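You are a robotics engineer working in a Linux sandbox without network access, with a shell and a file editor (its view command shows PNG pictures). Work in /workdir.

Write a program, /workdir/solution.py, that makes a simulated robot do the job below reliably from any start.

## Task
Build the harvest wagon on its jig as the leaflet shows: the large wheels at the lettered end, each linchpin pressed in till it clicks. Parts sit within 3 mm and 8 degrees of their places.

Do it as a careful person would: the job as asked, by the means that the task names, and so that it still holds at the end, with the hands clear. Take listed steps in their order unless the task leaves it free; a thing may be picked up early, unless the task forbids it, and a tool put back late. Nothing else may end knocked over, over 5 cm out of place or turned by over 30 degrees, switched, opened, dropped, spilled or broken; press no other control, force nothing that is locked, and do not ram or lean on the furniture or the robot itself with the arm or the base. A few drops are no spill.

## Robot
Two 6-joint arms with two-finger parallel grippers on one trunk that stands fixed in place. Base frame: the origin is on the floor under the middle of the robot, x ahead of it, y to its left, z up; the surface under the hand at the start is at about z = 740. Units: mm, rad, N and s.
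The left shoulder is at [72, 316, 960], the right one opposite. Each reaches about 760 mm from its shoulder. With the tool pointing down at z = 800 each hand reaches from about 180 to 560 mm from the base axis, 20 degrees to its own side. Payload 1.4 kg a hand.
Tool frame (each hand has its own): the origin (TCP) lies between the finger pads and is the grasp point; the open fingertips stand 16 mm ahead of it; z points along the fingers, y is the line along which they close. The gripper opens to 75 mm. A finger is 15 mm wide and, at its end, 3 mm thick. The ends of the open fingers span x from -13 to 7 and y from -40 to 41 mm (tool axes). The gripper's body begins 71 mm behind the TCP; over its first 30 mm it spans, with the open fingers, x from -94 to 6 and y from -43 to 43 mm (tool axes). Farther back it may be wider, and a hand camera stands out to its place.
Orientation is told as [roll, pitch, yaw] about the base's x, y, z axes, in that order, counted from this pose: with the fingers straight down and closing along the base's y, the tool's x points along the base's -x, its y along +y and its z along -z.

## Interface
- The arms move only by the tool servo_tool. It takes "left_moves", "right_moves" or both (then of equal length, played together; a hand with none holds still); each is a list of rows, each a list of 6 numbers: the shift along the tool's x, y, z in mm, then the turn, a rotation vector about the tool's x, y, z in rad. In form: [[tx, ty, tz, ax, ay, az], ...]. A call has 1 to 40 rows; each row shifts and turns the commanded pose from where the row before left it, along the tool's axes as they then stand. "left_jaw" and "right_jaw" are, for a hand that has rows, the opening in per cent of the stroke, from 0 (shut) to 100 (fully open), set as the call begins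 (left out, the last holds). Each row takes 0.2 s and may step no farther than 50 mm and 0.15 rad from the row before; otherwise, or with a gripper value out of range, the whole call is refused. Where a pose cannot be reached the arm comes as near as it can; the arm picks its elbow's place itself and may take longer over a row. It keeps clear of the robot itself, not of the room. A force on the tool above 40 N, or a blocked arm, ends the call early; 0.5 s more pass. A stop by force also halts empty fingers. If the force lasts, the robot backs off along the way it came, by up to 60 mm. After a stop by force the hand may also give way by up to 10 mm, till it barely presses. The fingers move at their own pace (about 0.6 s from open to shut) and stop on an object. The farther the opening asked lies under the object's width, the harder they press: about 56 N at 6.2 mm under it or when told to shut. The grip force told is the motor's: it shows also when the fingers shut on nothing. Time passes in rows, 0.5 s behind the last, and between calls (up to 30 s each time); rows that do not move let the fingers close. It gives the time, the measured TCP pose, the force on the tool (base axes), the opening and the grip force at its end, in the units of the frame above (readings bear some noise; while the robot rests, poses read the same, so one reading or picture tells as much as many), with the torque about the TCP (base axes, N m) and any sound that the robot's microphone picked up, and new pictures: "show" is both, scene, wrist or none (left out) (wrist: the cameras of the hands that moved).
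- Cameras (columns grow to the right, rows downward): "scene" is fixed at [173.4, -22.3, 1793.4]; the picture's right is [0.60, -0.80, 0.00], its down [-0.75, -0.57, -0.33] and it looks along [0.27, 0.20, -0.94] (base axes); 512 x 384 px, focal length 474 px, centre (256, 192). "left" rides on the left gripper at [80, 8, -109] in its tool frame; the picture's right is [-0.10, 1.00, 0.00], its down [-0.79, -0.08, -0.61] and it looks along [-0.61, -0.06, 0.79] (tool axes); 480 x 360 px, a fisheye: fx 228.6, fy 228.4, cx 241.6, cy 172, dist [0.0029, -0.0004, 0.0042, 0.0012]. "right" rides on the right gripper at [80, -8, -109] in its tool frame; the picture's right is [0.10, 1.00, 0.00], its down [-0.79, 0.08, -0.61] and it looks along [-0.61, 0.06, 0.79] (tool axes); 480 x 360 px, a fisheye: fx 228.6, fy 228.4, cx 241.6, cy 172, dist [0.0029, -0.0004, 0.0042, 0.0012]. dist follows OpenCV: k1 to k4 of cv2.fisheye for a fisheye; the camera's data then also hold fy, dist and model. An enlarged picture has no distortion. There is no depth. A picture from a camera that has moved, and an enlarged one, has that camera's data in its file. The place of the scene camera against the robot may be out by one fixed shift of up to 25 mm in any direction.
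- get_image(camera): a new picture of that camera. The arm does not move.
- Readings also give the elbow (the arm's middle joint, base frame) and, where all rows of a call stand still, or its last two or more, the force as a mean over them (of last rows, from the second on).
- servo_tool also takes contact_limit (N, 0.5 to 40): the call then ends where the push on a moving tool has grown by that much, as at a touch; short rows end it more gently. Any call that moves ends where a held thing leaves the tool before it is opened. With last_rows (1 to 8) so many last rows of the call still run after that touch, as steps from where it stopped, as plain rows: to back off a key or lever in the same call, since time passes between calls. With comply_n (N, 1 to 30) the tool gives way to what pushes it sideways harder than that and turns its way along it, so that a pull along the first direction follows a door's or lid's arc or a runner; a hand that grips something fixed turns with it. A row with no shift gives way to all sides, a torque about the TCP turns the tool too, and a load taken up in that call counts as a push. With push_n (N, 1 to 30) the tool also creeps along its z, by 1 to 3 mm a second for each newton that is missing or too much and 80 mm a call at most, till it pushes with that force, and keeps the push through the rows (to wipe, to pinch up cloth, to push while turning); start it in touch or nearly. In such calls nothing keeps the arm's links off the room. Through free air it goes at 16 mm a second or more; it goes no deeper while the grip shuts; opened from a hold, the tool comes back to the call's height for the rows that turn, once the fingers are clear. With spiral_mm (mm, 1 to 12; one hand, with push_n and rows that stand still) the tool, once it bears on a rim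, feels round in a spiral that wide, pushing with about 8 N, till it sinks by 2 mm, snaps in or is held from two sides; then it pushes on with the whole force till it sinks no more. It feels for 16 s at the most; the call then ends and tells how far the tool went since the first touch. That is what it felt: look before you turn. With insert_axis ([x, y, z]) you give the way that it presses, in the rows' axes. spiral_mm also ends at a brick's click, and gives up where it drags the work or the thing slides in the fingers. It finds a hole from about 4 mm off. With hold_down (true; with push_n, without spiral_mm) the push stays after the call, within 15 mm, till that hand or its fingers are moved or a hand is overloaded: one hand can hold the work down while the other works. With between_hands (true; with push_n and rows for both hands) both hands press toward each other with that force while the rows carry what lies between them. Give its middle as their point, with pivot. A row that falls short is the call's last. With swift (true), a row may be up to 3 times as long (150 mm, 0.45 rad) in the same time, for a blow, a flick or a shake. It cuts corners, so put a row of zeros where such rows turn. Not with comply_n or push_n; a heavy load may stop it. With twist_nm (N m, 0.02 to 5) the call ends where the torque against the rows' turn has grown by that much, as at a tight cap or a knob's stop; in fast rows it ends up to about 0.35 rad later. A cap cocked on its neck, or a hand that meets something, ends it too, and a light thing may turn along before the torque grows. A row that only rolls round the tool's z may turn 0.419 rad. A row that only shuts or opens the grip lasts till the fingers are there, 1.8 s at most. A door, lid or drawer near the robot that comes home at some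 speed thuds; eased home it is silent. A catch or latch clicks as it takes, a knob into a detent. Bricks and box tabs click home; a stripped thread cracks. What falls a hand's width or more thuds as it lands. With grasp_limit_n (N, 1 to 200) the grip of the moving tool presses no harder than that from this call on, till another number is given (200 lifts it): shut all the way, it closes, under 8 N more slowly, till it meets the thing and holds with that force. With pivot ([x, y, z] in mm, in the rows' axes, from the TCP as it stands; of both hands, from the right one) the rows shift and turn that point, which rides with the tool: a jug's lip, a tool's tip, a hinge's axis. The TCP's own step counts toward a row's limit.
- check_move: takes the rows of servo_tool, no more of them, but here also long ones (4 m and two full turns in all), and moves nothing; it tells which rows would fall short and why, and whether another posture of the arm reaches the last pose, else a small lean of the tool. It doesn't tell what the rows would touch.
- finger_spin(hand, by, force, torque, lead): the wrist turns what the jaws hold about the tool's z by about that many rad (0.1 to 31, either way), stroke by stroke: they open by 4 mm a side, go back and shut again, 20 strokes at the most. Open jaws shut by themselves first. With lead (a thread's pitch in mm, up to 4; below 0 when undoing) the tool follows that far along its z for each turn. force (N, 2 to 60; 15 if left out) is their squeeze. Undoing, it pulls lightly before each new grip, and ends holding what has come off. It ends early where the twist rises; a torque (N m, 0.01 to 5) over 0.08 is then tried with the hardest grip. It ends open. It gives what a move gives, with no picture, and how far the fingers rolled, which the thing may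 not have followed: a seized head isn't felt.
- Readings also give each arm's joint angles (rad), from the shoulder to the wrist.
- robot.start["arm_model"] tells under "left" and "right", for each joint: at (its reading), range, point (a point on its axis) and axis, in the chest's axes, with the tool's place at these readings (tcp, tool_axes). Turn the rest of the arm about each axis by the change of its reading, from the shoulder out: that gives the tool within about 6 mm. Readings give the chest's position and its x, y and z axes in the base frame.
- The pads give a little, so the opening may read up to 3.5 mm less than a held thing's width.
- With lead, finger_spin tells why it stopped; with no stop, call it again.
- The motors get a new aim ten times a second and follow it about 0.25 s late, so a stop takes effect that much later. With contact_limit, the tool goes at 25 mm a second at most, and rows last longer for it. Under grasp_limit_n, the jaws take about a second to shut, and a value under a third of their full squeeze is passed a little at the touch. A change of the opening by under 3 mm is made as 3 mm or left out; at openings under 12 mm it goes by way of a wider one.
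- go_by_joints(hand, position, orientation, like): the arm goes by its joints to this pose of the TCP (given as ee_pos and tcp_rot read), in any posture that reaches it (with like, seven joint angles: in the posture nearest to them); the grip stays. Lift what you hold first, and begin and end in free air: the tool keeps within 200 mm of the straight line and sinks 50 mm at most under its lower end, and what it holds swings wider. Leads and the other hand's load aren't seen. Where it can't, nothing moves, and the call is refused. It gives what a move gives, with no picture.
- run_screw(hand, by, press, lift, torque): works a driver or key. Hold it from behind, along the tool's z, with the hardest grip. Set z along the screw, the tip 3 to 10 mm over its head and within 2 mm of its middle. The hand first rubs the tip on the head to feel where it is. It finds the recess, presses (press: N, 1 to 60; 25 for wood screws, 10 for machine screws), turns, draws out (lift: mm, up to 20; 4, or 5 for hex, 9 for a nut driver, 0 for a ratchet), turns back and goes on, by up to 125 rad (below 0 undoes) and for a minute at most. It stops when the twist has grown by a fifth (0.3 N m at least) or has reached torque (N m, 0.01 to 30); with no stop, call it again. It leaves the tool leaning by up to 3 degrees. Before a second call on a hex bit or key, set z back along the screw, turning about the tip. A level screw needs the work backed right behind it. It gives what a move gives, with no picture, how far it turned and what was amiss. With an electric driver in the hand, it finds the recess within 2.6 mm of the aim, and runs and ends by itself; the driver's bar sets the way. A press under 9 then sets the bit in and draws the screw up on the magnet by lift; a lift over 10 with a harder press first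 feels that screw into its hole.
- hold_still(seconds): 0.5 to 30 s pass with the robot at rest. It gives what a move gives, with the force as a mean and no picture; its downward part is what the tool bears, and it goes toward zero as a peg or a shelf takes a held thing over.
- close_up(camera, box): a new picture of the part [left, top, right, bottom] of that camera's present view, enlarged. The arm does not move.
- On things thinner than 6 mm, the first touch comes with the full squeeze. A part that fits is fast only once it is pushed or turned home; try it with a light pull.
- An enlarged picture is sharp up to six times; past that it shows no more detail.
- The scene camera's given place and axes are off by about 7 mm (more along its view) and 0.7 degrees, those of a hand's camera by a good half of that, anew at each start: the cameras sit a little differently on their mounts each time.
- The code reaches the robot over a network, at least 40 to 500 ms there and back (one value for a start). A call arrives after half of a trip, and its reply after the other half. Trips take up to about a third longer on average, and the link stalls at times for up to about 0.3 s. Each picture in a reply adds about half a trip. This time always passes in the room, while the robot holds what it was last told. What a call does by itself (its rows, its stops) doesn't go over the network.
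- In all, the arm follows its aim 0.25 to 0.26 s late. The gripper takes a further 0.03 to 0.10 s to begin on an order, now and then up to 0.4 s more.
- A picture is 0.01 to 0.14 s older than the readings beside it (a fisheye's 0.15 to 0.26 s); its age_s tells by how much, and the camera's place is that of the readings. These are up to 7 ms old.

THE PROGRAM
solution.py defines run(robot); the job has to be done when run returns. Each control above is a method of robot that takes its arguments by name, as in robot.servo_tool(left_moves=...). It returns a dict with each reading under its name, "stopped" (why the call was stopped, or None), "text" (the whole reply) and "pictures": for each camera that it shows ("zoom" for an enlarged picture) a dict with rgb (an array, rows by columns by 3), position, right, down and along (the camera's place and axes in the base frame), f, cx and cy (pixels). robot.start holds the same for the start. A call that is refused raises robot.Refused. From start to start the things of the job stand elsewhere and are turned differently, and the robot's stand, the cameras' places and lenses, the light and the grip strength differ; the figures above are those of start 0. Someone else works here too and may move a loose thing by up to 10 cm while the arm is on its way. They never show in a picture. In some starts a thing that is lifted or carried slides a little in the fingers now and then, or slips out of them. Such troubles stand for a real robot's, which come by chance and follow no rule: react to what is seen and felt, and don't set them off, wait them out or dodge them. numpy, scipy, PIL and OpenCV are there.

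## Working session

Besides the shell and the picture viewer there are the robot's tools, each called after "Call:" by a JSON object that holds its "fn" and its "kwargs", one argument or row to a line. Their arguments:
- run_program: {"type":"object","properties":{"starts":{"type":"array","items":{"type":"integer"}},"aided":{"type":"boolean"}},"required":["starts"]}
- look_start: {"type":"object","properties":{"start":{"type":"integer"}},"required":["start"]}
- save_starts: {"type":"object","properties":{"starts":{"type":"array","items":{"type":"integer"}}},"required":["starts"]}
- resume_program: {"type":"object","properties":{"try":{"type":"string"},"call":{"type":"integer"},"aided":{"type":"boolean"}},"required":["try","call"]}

Start 0 reads:
clock: 0.0
left_ee_pos: [191.8, 525.4, 1006.8]
left_tcp_rot: [0.011, 0.007, 0.002]
left_ft_force: [1.3, -0.2, -0.2]
left_wrist_torque: [-0.02, 0.01, -0.02]
left_opening: 75.0
left_finger_force: 0.1
left_joint angles: [-0.902, 0.052, 0.0, 1.667, 1.419, 1.583, -0.901]
left_elbow: [81.0, 326.9, 1224.0]
right_ee_pos: [395.1, -297.9, 884.2]
right_tcp_rot: [0.007, 0.011, 0.007]
right_ft_force: [0.7, 0.6, 0.9]
right_wrist_torque: [-0.03, -0.03, -0.01]
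right_opening: 75.0
right_finger_force: 0.1
right_joint angles: [0.003, 0.471, 0.0, 1.627, 1.056, 1.564, -0.003]
right_elbow: [199.9, -299.8, 1195.1]
chest position: [0.1, 0.0, 960.2]
chest axes: [[1.0, 0.0, 0.0], [0.0, 1.0, 0.0], [0.0, 0.0, 1.0]]
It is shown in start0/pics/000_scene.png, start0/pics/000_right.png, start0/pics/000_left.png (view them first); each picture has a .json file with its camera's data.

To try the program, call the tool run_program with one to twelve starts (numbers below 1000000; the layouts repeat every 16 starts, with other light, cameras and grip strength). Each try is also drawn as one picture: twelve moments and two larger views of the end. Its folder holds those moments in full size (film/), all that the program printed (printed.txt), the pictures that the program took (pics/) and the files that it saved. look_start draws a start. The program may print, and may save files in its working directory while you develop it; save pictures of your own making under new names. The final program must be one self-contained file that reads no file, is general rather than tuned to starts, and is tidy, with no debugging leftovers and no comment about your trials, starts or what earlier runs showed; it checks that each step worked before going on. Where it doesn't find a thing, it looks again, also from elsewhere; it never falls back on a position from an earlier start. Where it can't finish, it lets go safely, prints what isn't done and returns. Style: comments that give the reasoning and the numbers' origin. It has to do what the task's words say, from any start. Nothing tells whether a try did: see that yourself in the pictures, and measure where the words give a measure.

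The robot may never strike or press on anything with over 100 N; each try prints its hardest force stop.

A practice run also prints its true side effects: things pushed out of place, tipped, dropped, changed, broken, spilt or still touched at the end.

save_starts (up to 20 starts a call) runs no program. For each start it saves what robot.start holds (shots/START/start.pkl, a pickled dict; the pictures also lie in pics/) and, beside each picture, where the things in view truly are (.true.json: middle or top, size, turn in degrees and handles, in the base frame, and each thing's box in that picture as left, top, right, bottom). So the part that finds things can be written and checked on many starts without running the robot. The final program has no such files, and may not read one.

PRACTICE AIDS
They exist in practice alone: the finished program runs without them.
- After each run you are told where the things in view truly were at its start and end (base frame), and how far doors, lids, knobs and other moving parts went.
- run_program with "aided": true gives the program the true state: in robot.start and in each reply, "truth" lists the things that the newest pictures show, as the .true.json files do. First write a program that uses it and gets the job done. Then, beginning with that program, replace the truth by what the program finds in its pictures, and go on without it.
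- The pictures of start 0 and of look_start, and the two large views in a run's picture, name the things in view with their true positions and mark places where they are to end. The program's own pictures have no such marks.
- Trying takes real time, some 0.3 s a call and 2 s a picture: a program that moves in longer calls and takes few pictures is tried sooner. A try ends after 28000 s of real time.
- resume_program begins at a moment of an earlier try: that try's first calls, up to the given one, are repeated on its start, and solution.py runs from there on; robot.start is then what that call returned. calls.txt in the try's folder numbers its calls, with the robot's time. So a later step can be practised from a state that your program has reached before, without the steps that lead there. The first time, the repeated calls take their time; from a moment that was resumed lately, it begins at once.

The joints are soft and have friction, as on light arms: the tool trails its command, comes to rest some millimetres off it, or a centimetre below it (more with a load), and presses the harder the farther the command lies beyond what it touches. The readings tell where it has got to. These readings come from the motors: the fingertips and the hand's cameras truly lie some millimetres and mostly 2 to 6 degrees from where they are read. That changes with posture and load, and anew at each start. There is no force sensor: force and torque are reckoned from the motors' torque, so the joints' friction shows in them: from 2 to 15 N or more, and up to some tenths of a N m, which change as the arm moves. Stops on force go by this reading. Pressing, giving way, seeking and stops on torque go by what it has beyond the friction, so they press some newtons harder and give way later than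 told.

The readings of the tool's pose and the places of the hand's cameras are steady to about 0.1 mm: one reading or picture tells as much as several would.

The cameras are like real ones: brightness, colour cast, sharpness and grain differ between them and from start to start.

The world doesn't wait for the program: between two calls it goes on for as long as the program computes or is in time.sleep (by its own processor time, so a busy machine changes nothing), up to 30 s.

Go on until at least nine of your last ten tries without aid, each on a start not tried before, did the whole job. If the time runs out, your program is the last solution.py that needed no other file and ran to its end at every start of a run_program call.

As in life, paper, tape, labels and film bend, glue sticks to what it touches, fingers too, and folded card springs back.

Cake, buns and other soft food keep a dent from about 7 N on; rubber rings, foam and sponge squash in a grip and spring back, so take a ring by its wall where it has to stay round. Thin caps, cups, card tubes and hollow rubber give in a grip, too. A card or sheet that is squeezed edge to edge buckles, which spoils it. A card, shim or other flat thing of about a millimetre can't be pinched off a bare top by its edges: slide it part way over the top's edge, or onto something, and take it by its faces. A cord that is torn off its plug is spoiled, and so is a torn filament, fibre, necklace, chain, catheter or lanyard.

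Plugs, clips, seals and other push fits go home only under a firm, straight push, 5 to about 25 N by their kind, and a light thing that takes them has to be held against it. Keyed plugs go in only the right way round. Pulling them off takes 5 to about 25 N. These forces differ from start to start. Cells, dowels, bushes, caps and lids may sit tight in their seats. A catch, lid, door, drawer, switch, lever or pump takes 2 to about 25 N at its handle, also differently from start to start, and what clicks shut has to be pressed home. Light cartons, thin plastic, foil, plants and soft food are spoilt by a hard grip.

```bash
cd /workdir; ls -laR . | head -50; for f in start0/pics/*.json; do echo $f; cat $f; echo; done; nproc; free -g; python3 -c "import cv2, numpy, scipy; print(cv2.__version__, numpy.__version__, scipy.__version__)"
```

```text
.:
total 16
drwxr-xr-x  4 agent agent 4096 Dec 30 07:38 .
drwxr-xr-x 22 root  root  4096 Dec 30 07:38 ..
drwxr-xr-x  2 agent agent 4096 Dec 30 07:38 pics
drwxr-xr-x  3 agent agent 4096 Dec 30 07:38 start0

./pics:
total 8
drwxr-xr-x 2 agent agent 4096 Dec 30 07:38 .
drwxr-xr-x 4 agent agent 4096 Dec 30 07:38 ..

./start0:
total 12
drwxr-xr-x 3 agent agent 4096 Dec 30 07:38 .
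drwxr-xr-x 4 agent agent 4096 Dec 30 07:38 ..
drwxr-xr-x 2 agent agent 4096 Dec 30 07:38 pics

./start0/pics:
total 848
drwxr-xr-x 2 agent agent   4096 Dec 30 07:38 .
drwxr-xr-x 3 agent agent   4096 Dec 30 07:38 ..
-rw-r--r-- 1 agent agent    272 Jan  1  1970 000_left.json
-rw-r--r-- 1 agent agent 253828 Jan  1  1970 000_left.png
-rw-r--r-- 1 agent agent    270 Jan  1  1970 000_right.json
-rw-r--r-- 1 agent agent 275011 Jan  1  1970 000_right.png
-rw-r--r-- 1 agent agent    196 Jan  1  1970 000_scene.json
-rw-r--r-- 1 agent agent 313308 Jan  1  1970 000_scene.png
start0/pics/000_left.json
{"position": [113.9, 531.6, 1117.4], "right": [0.0957, 0.9954, 0.0096], "down": [0.791, -0.0819, 0.6062], "along": [0.6042, -0.0505, -0.7953], "f": 228.6, "cx": 241.6, "cy": 172.0, "fy": 228.4, "dist": [0.0029, -0.0004, 0.0042, 0.0012], "model": "fisheye", "age_s": 0.217}
start0/pics/000_right.json
{"position": [316.5, -307.2, 994.6], "right": [-0.1044, 0.9945, 0.0087], "down": [0.793, 0.078, 0.6042], "along": [0.6003, 0.0701, -0.7967], "f": 228.6, "cx": 241.6, "cy": 172.0, "fy": 228.4, "dist": [0.0029, -0.0004, 0.0042, 0.0012], "model": "fisheye", "age_s": 0.239}
start0/pics/000_scene.json
{"position": [173.4, -22.3, 1793.4], "right": [0.6004, -0.7997, 0.0], "down": [-0.7544, -0.5664, -0.3318], "along": [0.2653, 0.1992, -0.9433], "f": 473.9, "cx": 256.0, "cy": 192.0, "age_s": 0.033}
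2
               total        used        free      shared  buff/cache   available
Mem:               3           0           3           0           0           3
Swap:              0           0           0
4.12.0 2.3.5 1.16.1
```

View /workdir/start0/pics/000_scene.png

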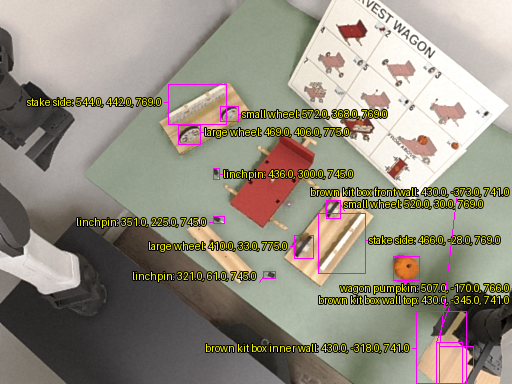

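View /workdir/start0/pics/000_right.png

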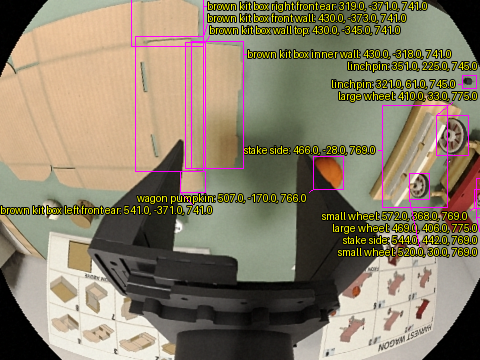

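View /workdir/start0/pics/000_left.png

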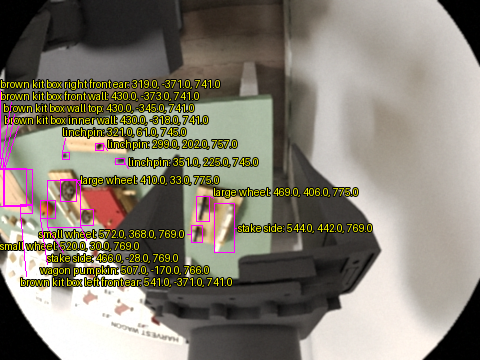

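Call:
{"fn": "save_starts", "kwargs": {
  "starts": [0,1,2,3,4,5,6,7,8,9,10,11,12,13,14,15]
}}

```text
shots/0: start.pkl, pics/000_scene.true.json, pics/000_right.true.json, pics/000_left.true.json
shots/1: start.pkl, pics/000_scene.true.json, pics/000_right.true.json, pics/000_left.true.json
shots/2: start.pkl, pics/000_scene.true.json, pics/000_right.true.json, pics/000_left.true.json
shots/3: start.pkl, pics/000_scene.true.json, pics/000_right.true.json, pics/000_left.true.json
shots/4: start.pkl, pics/000_scene.true.json, pics/000_right.true.json, pics/000_left.true.json
shots/5: start.pkl, pics/000_scene.true.json, pics/000_right.true.json, pics/000_left.true.json
shots/6: start.pkl, pics/000_scene.true.json, pics/000_right.true.json, pics/000_left.true.json
shots/7: start.pkl, pics/000_scene.true.json, pics/000_right.true.json, pics/000_left.true.json
shots/8: start.pkl, pics/000_scene.true.json, pics/000_right.true.json, pics/000_left.true.json
shots/9: start.pkl, pics/000_scene.true.json, pics/000_right.true.json, pics/000_left.true.json
shots/10: start.pkl, pics/000_scene.true.json, pics/000_right.true.json, pics/000_left.true.json
shots/11: start.pkl, pics/000_scene.true.json, pics/000_right.true.json, pics/000_left.true.json
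shots/12: start.pkl, pics/000_scene.true.json, pics/000_right.true.json, pics/000_left.true.json
shots/13: start.pkl, pics/000_scene.true.json, pics/000_right.true.json, pics/000_left.true.json
shots/14: start.pkl, pics/000_scene.true.json, pics/000_right.true.json, pics/000_left.true.json
shots/15: start.pkl, pics/000_scene.true.json, pics/000_right.true.json, pics/000_left.true.json
```

```bash
cd /workdir; cat > solution.py <<'EOF'
import numpy as np
from PIL import Image
def run(robot):
    print({k:(v if k!='pictures' else list(v)) for k,v in robot.start.items()})
    for i,b in enumerate([[280,0,512,174],[290,0,400,83],[370,20,480,103],[290,60,400,143],[350,100,460,183],[400,70,510,153],[200,120,350,232],[150,70,270,160],[270,185,390,275],[190,200,300,290]]):
        r=robot.close_up(camera='scene',box=b)
        print(r['text'])
        print({k:v for k,v in r['pictures']['zoom'].items() if k!='rgb'}, r['pictures']['zoom']['rgb'].shape)
EOF
```

```text
(no output)
```

Call:
{"fn": "run_program", "kwargs": {
  "starts": [0],
  "aided": true
}}

```text
start 0: the program ran to its end; ended at 3 s after 10 calls; force stops 0; side effects: none; picture: runs/002_start0/film.png
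truly, at the start (base frame, mm): large wheel middle [469.0, 406.0, 775.0], turned 160.0 degrees; small wheel middle [572.0, 368.0, 769.0], turned -20.0 degrees; stake side middle [544.0, 442.0, 769.0], turned -110.0 degrees; large wheel middle [410.0, 33.0, 775.0], turned 178.0 degrees; small wheel middle [520.0, 30.0, 769.0], turned -2.0 degrees; stake side middle [466.0, -28.0, 769.0], turned -92.0 degrees; wagon pumpkin middle [507.0, -170.0, 766.0], turned -131.0 degrees; linchpin middle [299.0, 202.0, 757.0], turned -98.0 degrees; linchpin middle [436.0, 300.0, 745.0], turned -118.0 degrees; linchpin middle [351.0, 225.0, 745.0], turned -82.0 degrees; linchpin middle [321.0, 61.0, 745.0], turned 103.0 degrees; brown kit box inner wall middle [430.0, -318.0, 741.0], turned to 0.0 degrees (shut 90.0, open 0.0); brown kit box wall top middle [430.0, -345.0, 741.0], turned to -0.0 degrees (shut 90.0, open 0.0); brown kit box front wall middle [430.0, -373.0, 741.0], turned to -0.0 degrees (shut 90.0, open 0.0); brown kit box right front ear middle [319.0, -371.0, 741.0], turned to -0.0 degrees (shut 90.0, open 0.0); brown kit box left front ear middle [541.0, -371.0, 741.0], turned to -0.0 degrees (shut 90.0, open 0.0)
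truly, at the end (base frame, mm): large wheel middle [469.0, 406.0, 775.0], turned 160.0 degrees; small wheel middle [572.0, 368.0, 769.0], turned -20.0 degrees; stake side middle [544.0, 442.0, 769.0], turned -110.0 degrees; large wheel middle [410.0, 33.0, 775.0], turned 178.0 degrees; small wheel middle [520.0, 30.0, 769.0], turned -2.0 degrees; stake side middle [466.0, -28.0, 769.0], turned -92.0 degrees; wagon pumpkin middle [507.0, -170.0, 766.0], turned -131.0 degrees; linchpin middle [299.0, 202.0, 757.0], turned -98.0 degrees; linchpin middle [436.0, 300.0, 745.0], turned -118.0 degrees; linchpin middle [351.0, 225.0, 745.0], turned -82.0 degrees; linchpin middle [321.0, 61.0, 745.0], turned 103.0 degrees; brown kit box inner wall middle [430.0, -318.0, 741.0], turned to 0.0 degrees (shut 90.0, open 0.0); brown kit box wall top middle [430.0, -345.0, 741.0], turned to -0.0 degrees (shut 90.0, open 0.0); brown kit box front wall middle [430.0, -373.0, 741.0], turned to -0.0 degrees (shut 90.0, open 0.0); brown kit box right front ear middle [319.0, -371.0, 741.0], turned to -0.0 degrees (shut 90.0, open 0.0); brown kit box left front ear middle [541.0, -371.0, 741.0], turned to -0.0 degrees (shut 90.0, open 0.0)
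truly, parts that move: brown kit box inner wall turns from 90 (shut) to 0 (open) degrees: 0 at the start, 0 to 0 on the way, 0 at the end; brown kit box wall top turns from 90 (shut) to 0 (open) degrees: -0 at the start, -0 to -0 on the way, -0 at the end; brown kit box front wall turns from 90 (shut) to 0 (open) degrees: -0 at the start, -0 to -0 on the way, -0 at the end; brown kit box right front ear turns from 90 (shut) to 0 (open) degrees: -0 at the start, -0 to -0 on the way, -0 at the end; brown kit box left front ear turns from 90 (shut) to 0 (open) degrees: -0 at the start, -0 to -0 on the way, -0 at the end
4, -0.5664, -0.3318]), 'along': array([ 0.2653,  0.1992, -0.9433]), 'f': 2192.6, 'cx': -155.8, 'cy': 888.3, 'age_s': 0.033} (384, 512, 3)
4.63 times; it has an f, cx and cy of its own
{'position': array([ 173.4,  -22.3, 1793.4]), 'right': array([ 0.6004, -0.7997,  0.    ]), 'down': array([-0.7544, -0.5664, -0.3318]), 'along': array([ 0.2653,  0.1992, -0.9433]), 'f': 2192.6, 'cx': -525.9, 'cy': 795.8, 'age_s': 0.023} (384, 512, 3)
4.63 times; it has an f, cx and cy of its own
{'position': array([ 173.4,  -22.3, 1793.4]), 'right': array([ 0.6004, -0.7997,  0.    ]), 'down': array([-0.7544, -0.5664, -0.3318]), 'along': array([ 0.2653,  0.1992, -0.9433]), 'f': 2192.6, 'cx': -155.8, 'cy': 610.7, 'age_s': 0.04} (384, 512, 3)
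4.63 times; it has an f, cx and cy of its own
{'position': array([ 173.4,  -22.3, 1793.4]), 'right': array([ 0.6004, -0.7997,  0.    ]), 'down': array([-0.7544, -0.5664, -0.3318]), 'along': array([ 0.2653,  0.1992, -0.9433]), 'f': 2192.6, 'cx': -433.3, 'cy': 425.6, 'age_s': 0.039} (384, 512, 3)
4.63 times; it has an f, cx and cy of its own
{'position': array([ 173.4,  -22.3, 1793.4]), 'right': array([ 0.6004, -0.7997,  0.    ]), 'down': array([-0.7544, -0.5664, -0.3318]), 'along': array([ 0.2653,  0.1992, -0.9433]), 'f': 2192.6, 'cx': -664.7, 'cy': 564.4, 'age_s': 0.029} (384, 512, 3)
3.41 times; it has an f, cx and cy of its own
{'position': array([ 173.4,  -22.3, 1793.4]), 'right': array([ 0.6004, -0.7997,  0.    ]), 'down': array([-0.7544, -0.5664, -0.3318]), 'along': array([ 0.2653,  0.1992, -0.9433]), 'f': 1617.6, 'cx': 191.1, 'cy': 246.6, 'age_s': 0.039} (384, 512, 3)
4.27 times; it has an f, cx and cy of its own
{'position': array([ 173.4,  -22.3, 1793.4]), 'right': array([ 0.6004, -0.7997,  0.    ]), 'down': array([-0.7544, -0.5664, -0.3318]), 'along': array([ 0.2653,  0.1992, -0.9433]), 'f': 2022.0, 'cx': 452.3, 'cy': 520.5, 'age_s': 0.039} (384, 512, 3)
4.27 times; it has an f, cx and cy of its own
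{'position': array([ 173.4,  -22.3, 1793.4]), 'right': array([ 0.6004, -0.7997,  0.    ]), 'down': array([-0.7544, -0.5664, -0.3318]), 'along': array([ 0.2653,  0.1992, -0.9433]), 'f': 2022.0, 'cx': -59.7, 'cy': 29.9, 'age_s': 0.025} (384, 512, 3)
4.27 times; it has an f, cx and cy of its own
{'position': array([ 173.4,  -22.3, 1793.4]), 'right': array([ 0.6004, -0.7997,  0.    ]), 'down': array([-0.7544, -0.5664, -0.3318]), 'along': array([ 0.2653,  0.1992, -0.9433]), 'f': 2022.0, 'cx': 302.9, 'cy': -34.1, 'age_s': 0.035} (384, 512, 3)
```

```bash
cd /workdir; ls -R runs | head -60; head -c 6000 runs/002_start0/printed.txt; cat runs/002_start0/calls.txt; cat shots/0/pics/000_scene.true.json
```

```text
runs:
002_start0

runs/002_start0:
calls.txt
film
film.png
pics
printed.txt
solution.py

runs/002_start0/film:
00_0s.png
01_0s.png
02_0s.png
03_0s.png
04_0s.png
05_0s.png
06_3s.png
07_3s.png
08_3s.png
09_3s.png
10_3s.png
11_3s.png

runs/002_start0/pics:
000_left.json
000_left.png
000_right.json
000_right.png
000_scene.json
000_scene.png
001_zoom.json
001_zoom.png
002_zoom.json
002_zoom.png
003_zoom.json
003_zoom.png
004_zoom.json
004_zoom.png
005_zoom.json
005_zoom.png
006_zoom.json
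006_zoom.png
007_zoom.json
007_zoom.png
008_zoom.json
008_zoom.png
009_zoom.json
009_zoom.png
010_zoom.json
010_zoom.png
{'stopped': None, 'text': 'clock: 0.0\nleft_ee_pos: [191.8, 525.4, 1006.8]\nleft_tcp_rot: [0.011, 0.007, 0.002]\nleft_ft_force: [1.3, -0.2, -0.2]\nleft_wrist_torque: [-0.02, 0.01, -0.02]\nleft_opening: 75.0\nleft_finger_force: 0.1\nleft_joint angles: [-0.902, 0.052, 0.0, 1.667, 1.419, 1.583, -0.901]\nleft_elbow: [81.0, 326.9, 1224.0]\nright_ee_pos: [395.1, -297.9, 884.2]\nright_tcp_rot: [0.007, 0.011, 0.007]\nright_ft_force: [0.7, 0.6, 0.9]\nright_wrist_torque: [-0.03, -0.03, -0.01]\nright_opening: 75.0\nright_finger_force: 0.1\nright_joint angles: [0.003, 0.471, 0.0, 1.627, 1.056, 1.564, -0.003]\nright_elbow: [199.9, -299.8, 1195.1]\nchest position: [0.1, 0.0, 960.2]\nchest axes: [[1.0, 0.0, 0.0], [0.0, 1.0, 0.0], [0.0, 0.0, 1.0]]', 'clock': 0.0, 'left_ee_pos': [191.8, 525.4, 1006.8], 'left_tcp_rot': [0.011, 0.007, 0.002], 'left_ft_force': [1.3, -0.2, -0.2], 'left_wrist_torque': [-0.02, 0.01, -0.02], 'left_opening': 75.0, 'left_finger_force': 0.1, 'left_joint angles': [-0.902, 0.052, 0.0, 1.667, 1.419, 1.583, -0.901], 'left_elbow': [81.0, 326.9, 1224.0], 'right_ee_pos': [395.1, -297.9, 884.2], 'right_tcp_rot': [0.007, 0.011, 0.007], 'right_ft_force': [0.7, 0.6, 0.9], 'right_wrist_torque': [-0.03, -0.03, -0.01], 'right_opening': 75.0, 'right_finger_force': 0.1, 'right_joint angles': [0.003, 0.471, 0.0, 1.627, 1.056, 1.564, -0.003], 'right_elbow': [199.9, -299.8, 1195.1], 'chest position': [0.1, 0.0, 960.2], 'chest axes': [[1.0, 0.0, 0.0], [0.0, 1.0, 0.0], [0.0, 0.0, 1.0]], 'truth': [{'name': 'large wheel', 'centre': [469.0, 406.0, 775.0], 'size': [55.0, 55.0, 24.0], 'yaw': 160.0, 'tilt': 90, 'foot_top_z': [747.0, 802.0]}, {'name': 'small wheel', 'centre':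 [572.0, 368.0, 769.0], 'size': [43.0, 43.0, 24.0], 'yaw': -20.0, 'tilt': 90, 'foot_top_z': [747.0, 790.0]}, {'name': 'stake side', 'centre': [544.0, 442.0, 769.0], 'size': [9.0, 156.0, 53.0], 'yaw': -110.0, 'tilt': 0, 'foot_top_z': [743.0, 796.0]}, {'name': 'large wheel', 'centre': [410.0, 33.0, 775.0], 'size': [55.0, 55.0, 24.0], 'yaw': 178.0, 'tilt': 90, 'foot_top_z': [747.0, 802.0]}, {'name': 'small wheel', 'centre': [520.0, 30.0, 769.0], 'size': [43.0, 43.0, 24.0], 'yaw': -2.0, 'tilt': 90, 'foot_top_z': [747.0, 790.0]}, {'name': 'stake side', 'centre': [466.0, -28.0, 769.0], 'size': [9.0, 156.0, 53.0], 'yaw': -92.0, 'tilt': 0, 'foot_top_z': [743.0, 796.0]}, {'name': 'wagon pumpkin', 'centre': [507.0, -170.0, 766.0], 'size': [52.0, 52.0, 52.0], 'yaw': -131.0, 'tilt': 0, 'foot_top_z': [740.0, 792.0]}, {'name': 'linchpin', 'centre': [299.0, 202.0, 757.0], 'size': [11.0, 11.0, 28.0], 'yaw': -98.0, 'tilt': 0, 'foot_top_z': [743.0, 771.0]}, {'name': 'linchpin', 'centre': [436.0, 300.0, 745.0], 'size': [11.0, 11.0, 28.0], 'yaw': -118.0, 'tilt': 90, 'foot_top_z': [740.0, 751.0]}, {'name': 'linchpin', 'centre': [351.0, 225.0, 745.0], 'size': [11.0, 11.0, 28.0], 'yaw': -82.0, 'tilt': 90, 'foot_top_z': [740.0, 751.0]}, {'name': 'linchpin', 'centre': [321.0, 61.0, 745.0], 'size': [11.0, 11.0, 28.0], 'yaw': 103.0, 'tilt': 90, 'foot_top_z': [740.0, 751.0]}, {'name': 'brown kit box inner wall', 'centre': [430.0, -318.0, 741.0], 'handles': [[430.0, -303.0, 741.0]], 'moves': 'turns', 'axis': [1.0, 0.0, 0.0], 'pivot': [430.0, -342.0, 741.0], 'now': 0.0, 'shut_open': [90.0, 0.0]}, {'name': 'brown kit box wall top', 'centre': [430.0, -345.0, 741.0], 'moves': 'turns', 'axis': [1.0, 0.0, 0.0], 'pivot': [430.0, -349.0, 741.0], 'now': -0.0, 'shut_open': [90.0, 0.0]}, {'name': 'brown kit box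 front wall', 'centre': [430.0, -373.0, 741.0], 'moves': 'turns', 'axis': [1.0, 0.0, 0.0], 'pivot': [430.0, -397.0, 741.0], 'now': -0.0, 'shut_open': [90.0, 0.0]}, {'name': 'brown kit box right front ear', 'centre': [319.0, -371.0, 741.0], 'handles': [[324.0, -348.0, 741.0]], 'moves': 'turns', 'axis': [1.0, 0.0, 0.0], 'pivot': [319.0, -400.0, 741.0], 'now': -0.0, 'shut_open': [90.0, 0.0]}, {'name': 'brown kit box left front ear', 'centre': [541.0, -371.0, 741.0], 'handles': [[531.0, -348.0, 741.0]], 'moves': 'turns', 'axis': [1.0, 0.0, 0.0], 'pivot': [541.0, -400.0, 741.0], 'now': -0.0, 'shut_open': [90.0, 0.0]}], 'pictures': ['scene', 'right', 'left'], 'arm_model': {'left': {'at': [-0.90164, 0.05236, 0.0, 1.66679, 1.41895, 1.58249, -0.90076], 'range': [[-2.58309, 3.01942], [-1.53589, 2.05949], [0.0, 0.0], [0.03491, 3.05433], [-1.53589, 1.53589], [0.03491, 3.10669], [-2.05949, 2.05949]], 'point': [[60.0, 300.0, -40.9], [72.4, 315.7, 0.0], [72.4, 315.7, 0.0], [81.0, 326.5, 263.6], [236.8, 523.5, 286.8], [261.5, 554.7, 212.9], [236.7, 524.1, 177.5]], 'axis': [[0.0, 0.0, -1.0], [-0.7843, 0.6203, 0.0], [0.0, 0.0, 0.0], [-0.7843, 0.6203, 0.0], [-0.7843, 0.6203, 0.0], [0.6203, 0.7843, 0.0035], [0.007, -0.01, 0.9999]], 'slides': [False, False, False, False, False, False, False], 'tcp': [191.8, 525.4, 46.8], 'tool_axes': [[-1.0, -0.0009, 0.007], [-0.0008, 1.0, 0.01], [-0.007, 0.01, -0.9999]]}, 'right': {'at': [0.00297, 0.47124, 0.0, 1.62647, 1.05523, 1.56329, -0.00349], 'range': [[-2.58309, 3.01942], [-1.53589, 2.05949], [0.0, 0.0], [0.03491, 3.05433], [-1.53589, 1.53589], [0.03491, 3.10669], [-2.05949, 2.05949]], 'point': [[60.0, -300.0, -40.9], [80.0, -299.9, 0.0], [80.0, -299.9, 0.0], [199.8, -299.6, 235.2], [441.8, -298.8, 163.9], [480.4, -298.7, 89.4], [440.5, -298.6, 54.6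]], 'axis': [[0.0, 0.0, 1.0], [-0.003, 1.0, 0.0], [0.0, 0.0, 0.0], [-0.003, 1.0, 0.0], [-0.003, 1.0, 0.0], [-0.9999, -0.003, 0.0113], [-0.0114, 0.0074, -0.9999]], 'slides': [False, False, False, False, False, False, False], 'tcp': [395.1, -297.9, -75.9], 'tool_axes': [[-0.9999, -0.0065, 0.0113], [-0.0064, 1.0, 0.0075], [-0.0114, 0.0074, -0.9999]]}}}
2.21 times; it has an f, cx and cy of its own
{'position': array([ 173.4,  -22.3, 1793.4]), 'right': array([ 0.6004, -0.7997,  0.    ]), 'down': array([-0.7544, -0.5664, -0.3318]), 'along': array([ 0.2653,  0.1992, -0.9433]), 'f': 1045.9, 'cx': -53.0, 'cy': 423.7, 'age_s': 0.033} (384, 512, 3)
4.63 times; it has an f, cx and cy of its own
{'position': array([ 11 0.1 s close_up
2 0.4 s close_up
3 0.7 s close_up
4 1.0 s close_up
5 1.3 s close_up
6 1.6 s close_up
7 1.9 s close_up
8 2.2 s close_up
9 2.6 s close_up
10 2.9 s close_up
{"time_s": 0.0, "things": [{"name": "large wheel", "centre": [469.0, 406.0, 775.0], "size": [55.0, 55.0, 24.0], "yaw": 160.0, "tilt": 90, "foot_top_z": [747.0, 802.0], "box": [178, 125, 200, 144]}, {"name": "small wheel", "centre": [572.0, 368.0, 769.0], "size": [43.0, 43.0, 24.0], "yaw": -20.0, "tilt": 90, "foot_top_z": [747.0, 790.0], "box": [220, 106, 238, 121]}, {"name": "stake side", "centre": [544.0, 442.0, 769.0], "size": [9.0, 156.0, 53.0], "yaw": -110.0, "tilt": 0, "foot_top_z": [743.0, 796.0], "box": [168, 84, 226, 124]}, {"name": "large wheel", "centre": [410.0, 33.0, 775.0], "size": [55.0, 55.0, 24.0], "yaw": 178.0, "tilt": 90, "foot_top_z": [747.0, 802.0], "box": [294, 235, 313, 258]}, {"name": "small wheel", "centre": [520.0, 30.0, 769.0], "size": [43.0, 43.0, 24.0], "yaw": -2.0, "tilt": 90, "foot_top_z": [747.0, 790.0], "box": [326, 200, 340, 218]}, {"name": "stake side", "centre": [466.0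, -28.0, 769.0], "size": [9.0, 156.0, 53.0], "yaw": -92.0, "tilt": 0, "foot_top_z": [743.0, 796.0], "box": [318, 213, 365, 273]}, {"name": "wagon pumpkin", "centre": [507.0, -170.0, 766.0], "size": [52.0, 52.0, 52.0], "yaw": -131.0, "tilt": 0, "foot_top_z": [740.0, 792.0], "box": [393, 256, 419, 280]}, {"name": "linchpin", "centre": [299.0, 202.0, 757.0], "size": [11.0, 11.0, 28.0], "yaw": -98.0, "tilt": 0, "foot_top_z": [743.0, 771.0]}, {"name": "linchpin", "centre": [436.0, 300.0, 745.0], "size": [11.0, 11.0, 28.0], "yaw": -118.0, "tilt": 90, "foot_top_z": [740.0, 751.0], "box": [213, 168, 219, 179]}, {"name": "linchpin", "centre": [351.0, 225.0, 745.0], "size": [11.0, 11.0, 28.0], "yaw": -82.0, "tilt": 90, "foot_top_z": [740.0, 751.0], "box": [213, 216, 224, 223]}, {"name": "linchpin", "centre": [321.0, 61.0, 745.0], "size": [11.0, 11.0, 28.0], "yaw": 103.0, "tilt": 90, "foot_top_z": [740.0, 751.0], "box": [263, 271, 275, 278]}, {"name": "brown kit box inner wall", "centre": [430.0, -318.0, 741.0], "handles": [[430.0, -303.0, 741.0]], "moves": "turns", "axis": [1.0, 0.0, 0.0], "pivot": [430.0, -342.0, 741.0], "now": 0.0, "shut_open": [90.0, 0.0], "box": [416, 311, 466, 383]}, {"name": "brown kit box wall top", "centre": [430.0, -345.0, 741.0], "moves": "turns", "axis": [1.0, 0.0, 0.0], "pivot": [430.0, -349.0, 741.0], "now": -0.0, "shut_open": [90.0, 0.0], "box": [436, 342, 462, 384]}, {"name": "brown kit box front wall", "centre": [430.0, -373.0, 741.0], "moves": "turns", "axis": [1.0, 0.0, 0.0], "pivot": [430.0, -397.0, 741.0], "now": -0.0, "shut_open": [90.0, 0.0], "box": [439, 346, 473, 384]}, {"name": "brown kit box right front ear", "centre": [319.0, -371.0, 741.0], "handles": [[324.0, -348.0, 741.0]], "moves": "turns", "axis": [1.0, 0.0, 0.0], "pivot": [319.0,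 -400.0, 741.0], "now": -0.0, "shut_open": [90.0, 0.0]}, {"name": "brown kit box left front ear", "centre": [541.0, -371.0, 741.0], "handles": [[531.0, -348.0, 741.0]], "moves": "turns", "axis": [1.0, 0.0, 0.0], "pivot": [541.0, -400.0, 741.0], "now": -0.0, "shut_open": [90.0, 0.0]}]}
```

View /workdir/runs/002_start0/film.png

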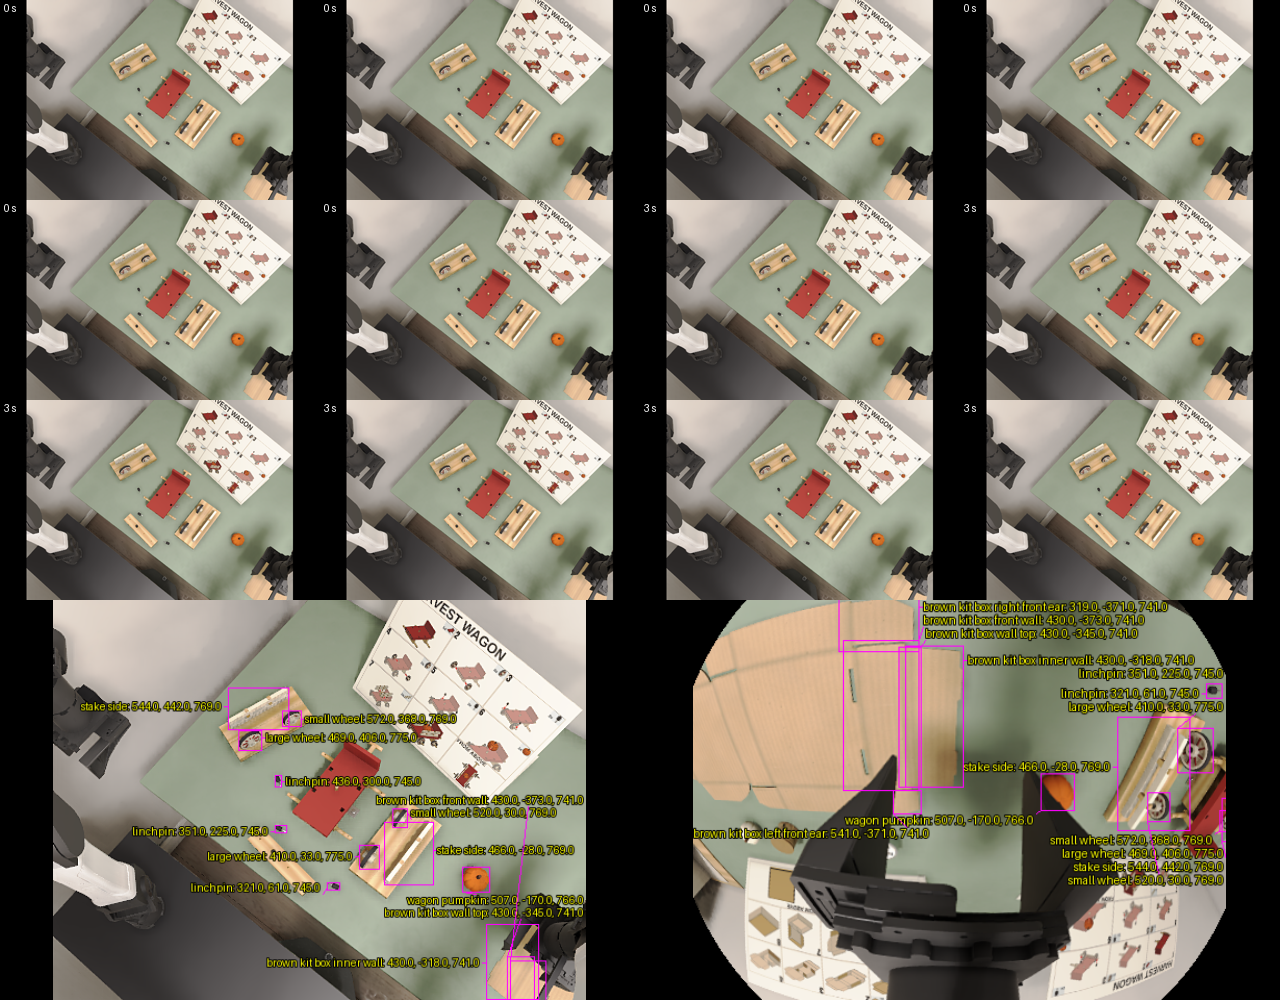

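```bash
cd /workdir; mkdir -p v; cat > mont.py <<'EOF'
import sys, cv2, numpy as np
def mont(files, out, cols=2, scale=1.0, label=True):
    ims=[cv2.imread(f) if isinstance(f,str) else f for f in files]
    ims=[cv2.resize(i,None,fx=scale,fy=scale,interpolation=cv2.INTER_CUBIC if scale>1 else cv2.INTER_AREA) if scale!=1 else i.copy() for i in ims]
    h=max(i.shape[0] for i in ims); w=max(i.shape[1] for i in ims)
    rows=(len(ims)+cols-1)//cols
    M=np.zeros((rows*h,cols*w,3),np.uint8)
    for k,i in enumerate(ims):
        if label and isinstance(files[k],str):
            cv2.putText(i,'/'.join(files[k].split('/')[-3:]).replace('/pics','').replace('.png',''),(3,12),0,0.4,(0,255,255),1)
        M[(k//cols)*h:(k//cols)*h+i.shape[0],(k%cols)*w:(k%cols)*w+i.shape[1]]=i
    cv2.imwrite(out,M)
if __name__=='__main__':
    mont(sys.argv[4:],sys.argv[1],int(sys.argv[2]),float(sys.argv[3]))
EOF
P=runs/002_start0/pics; python3 mont.py v/a.png 2 1.4 $P/002_zoom.png $P/003_zoom.png $P/004_zoom.png $P/005_zoom.png; python3 mont.py v/b.png 2 1.4 $P/007_zoom.png $P/008_zoom.png $P/009_zoom.png $P/010_zoom.png;  python3 mont.py v/c.png 2 1.4 $P/001_zoom.png $P/006_zoom.png
```

```text
(no output)
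```

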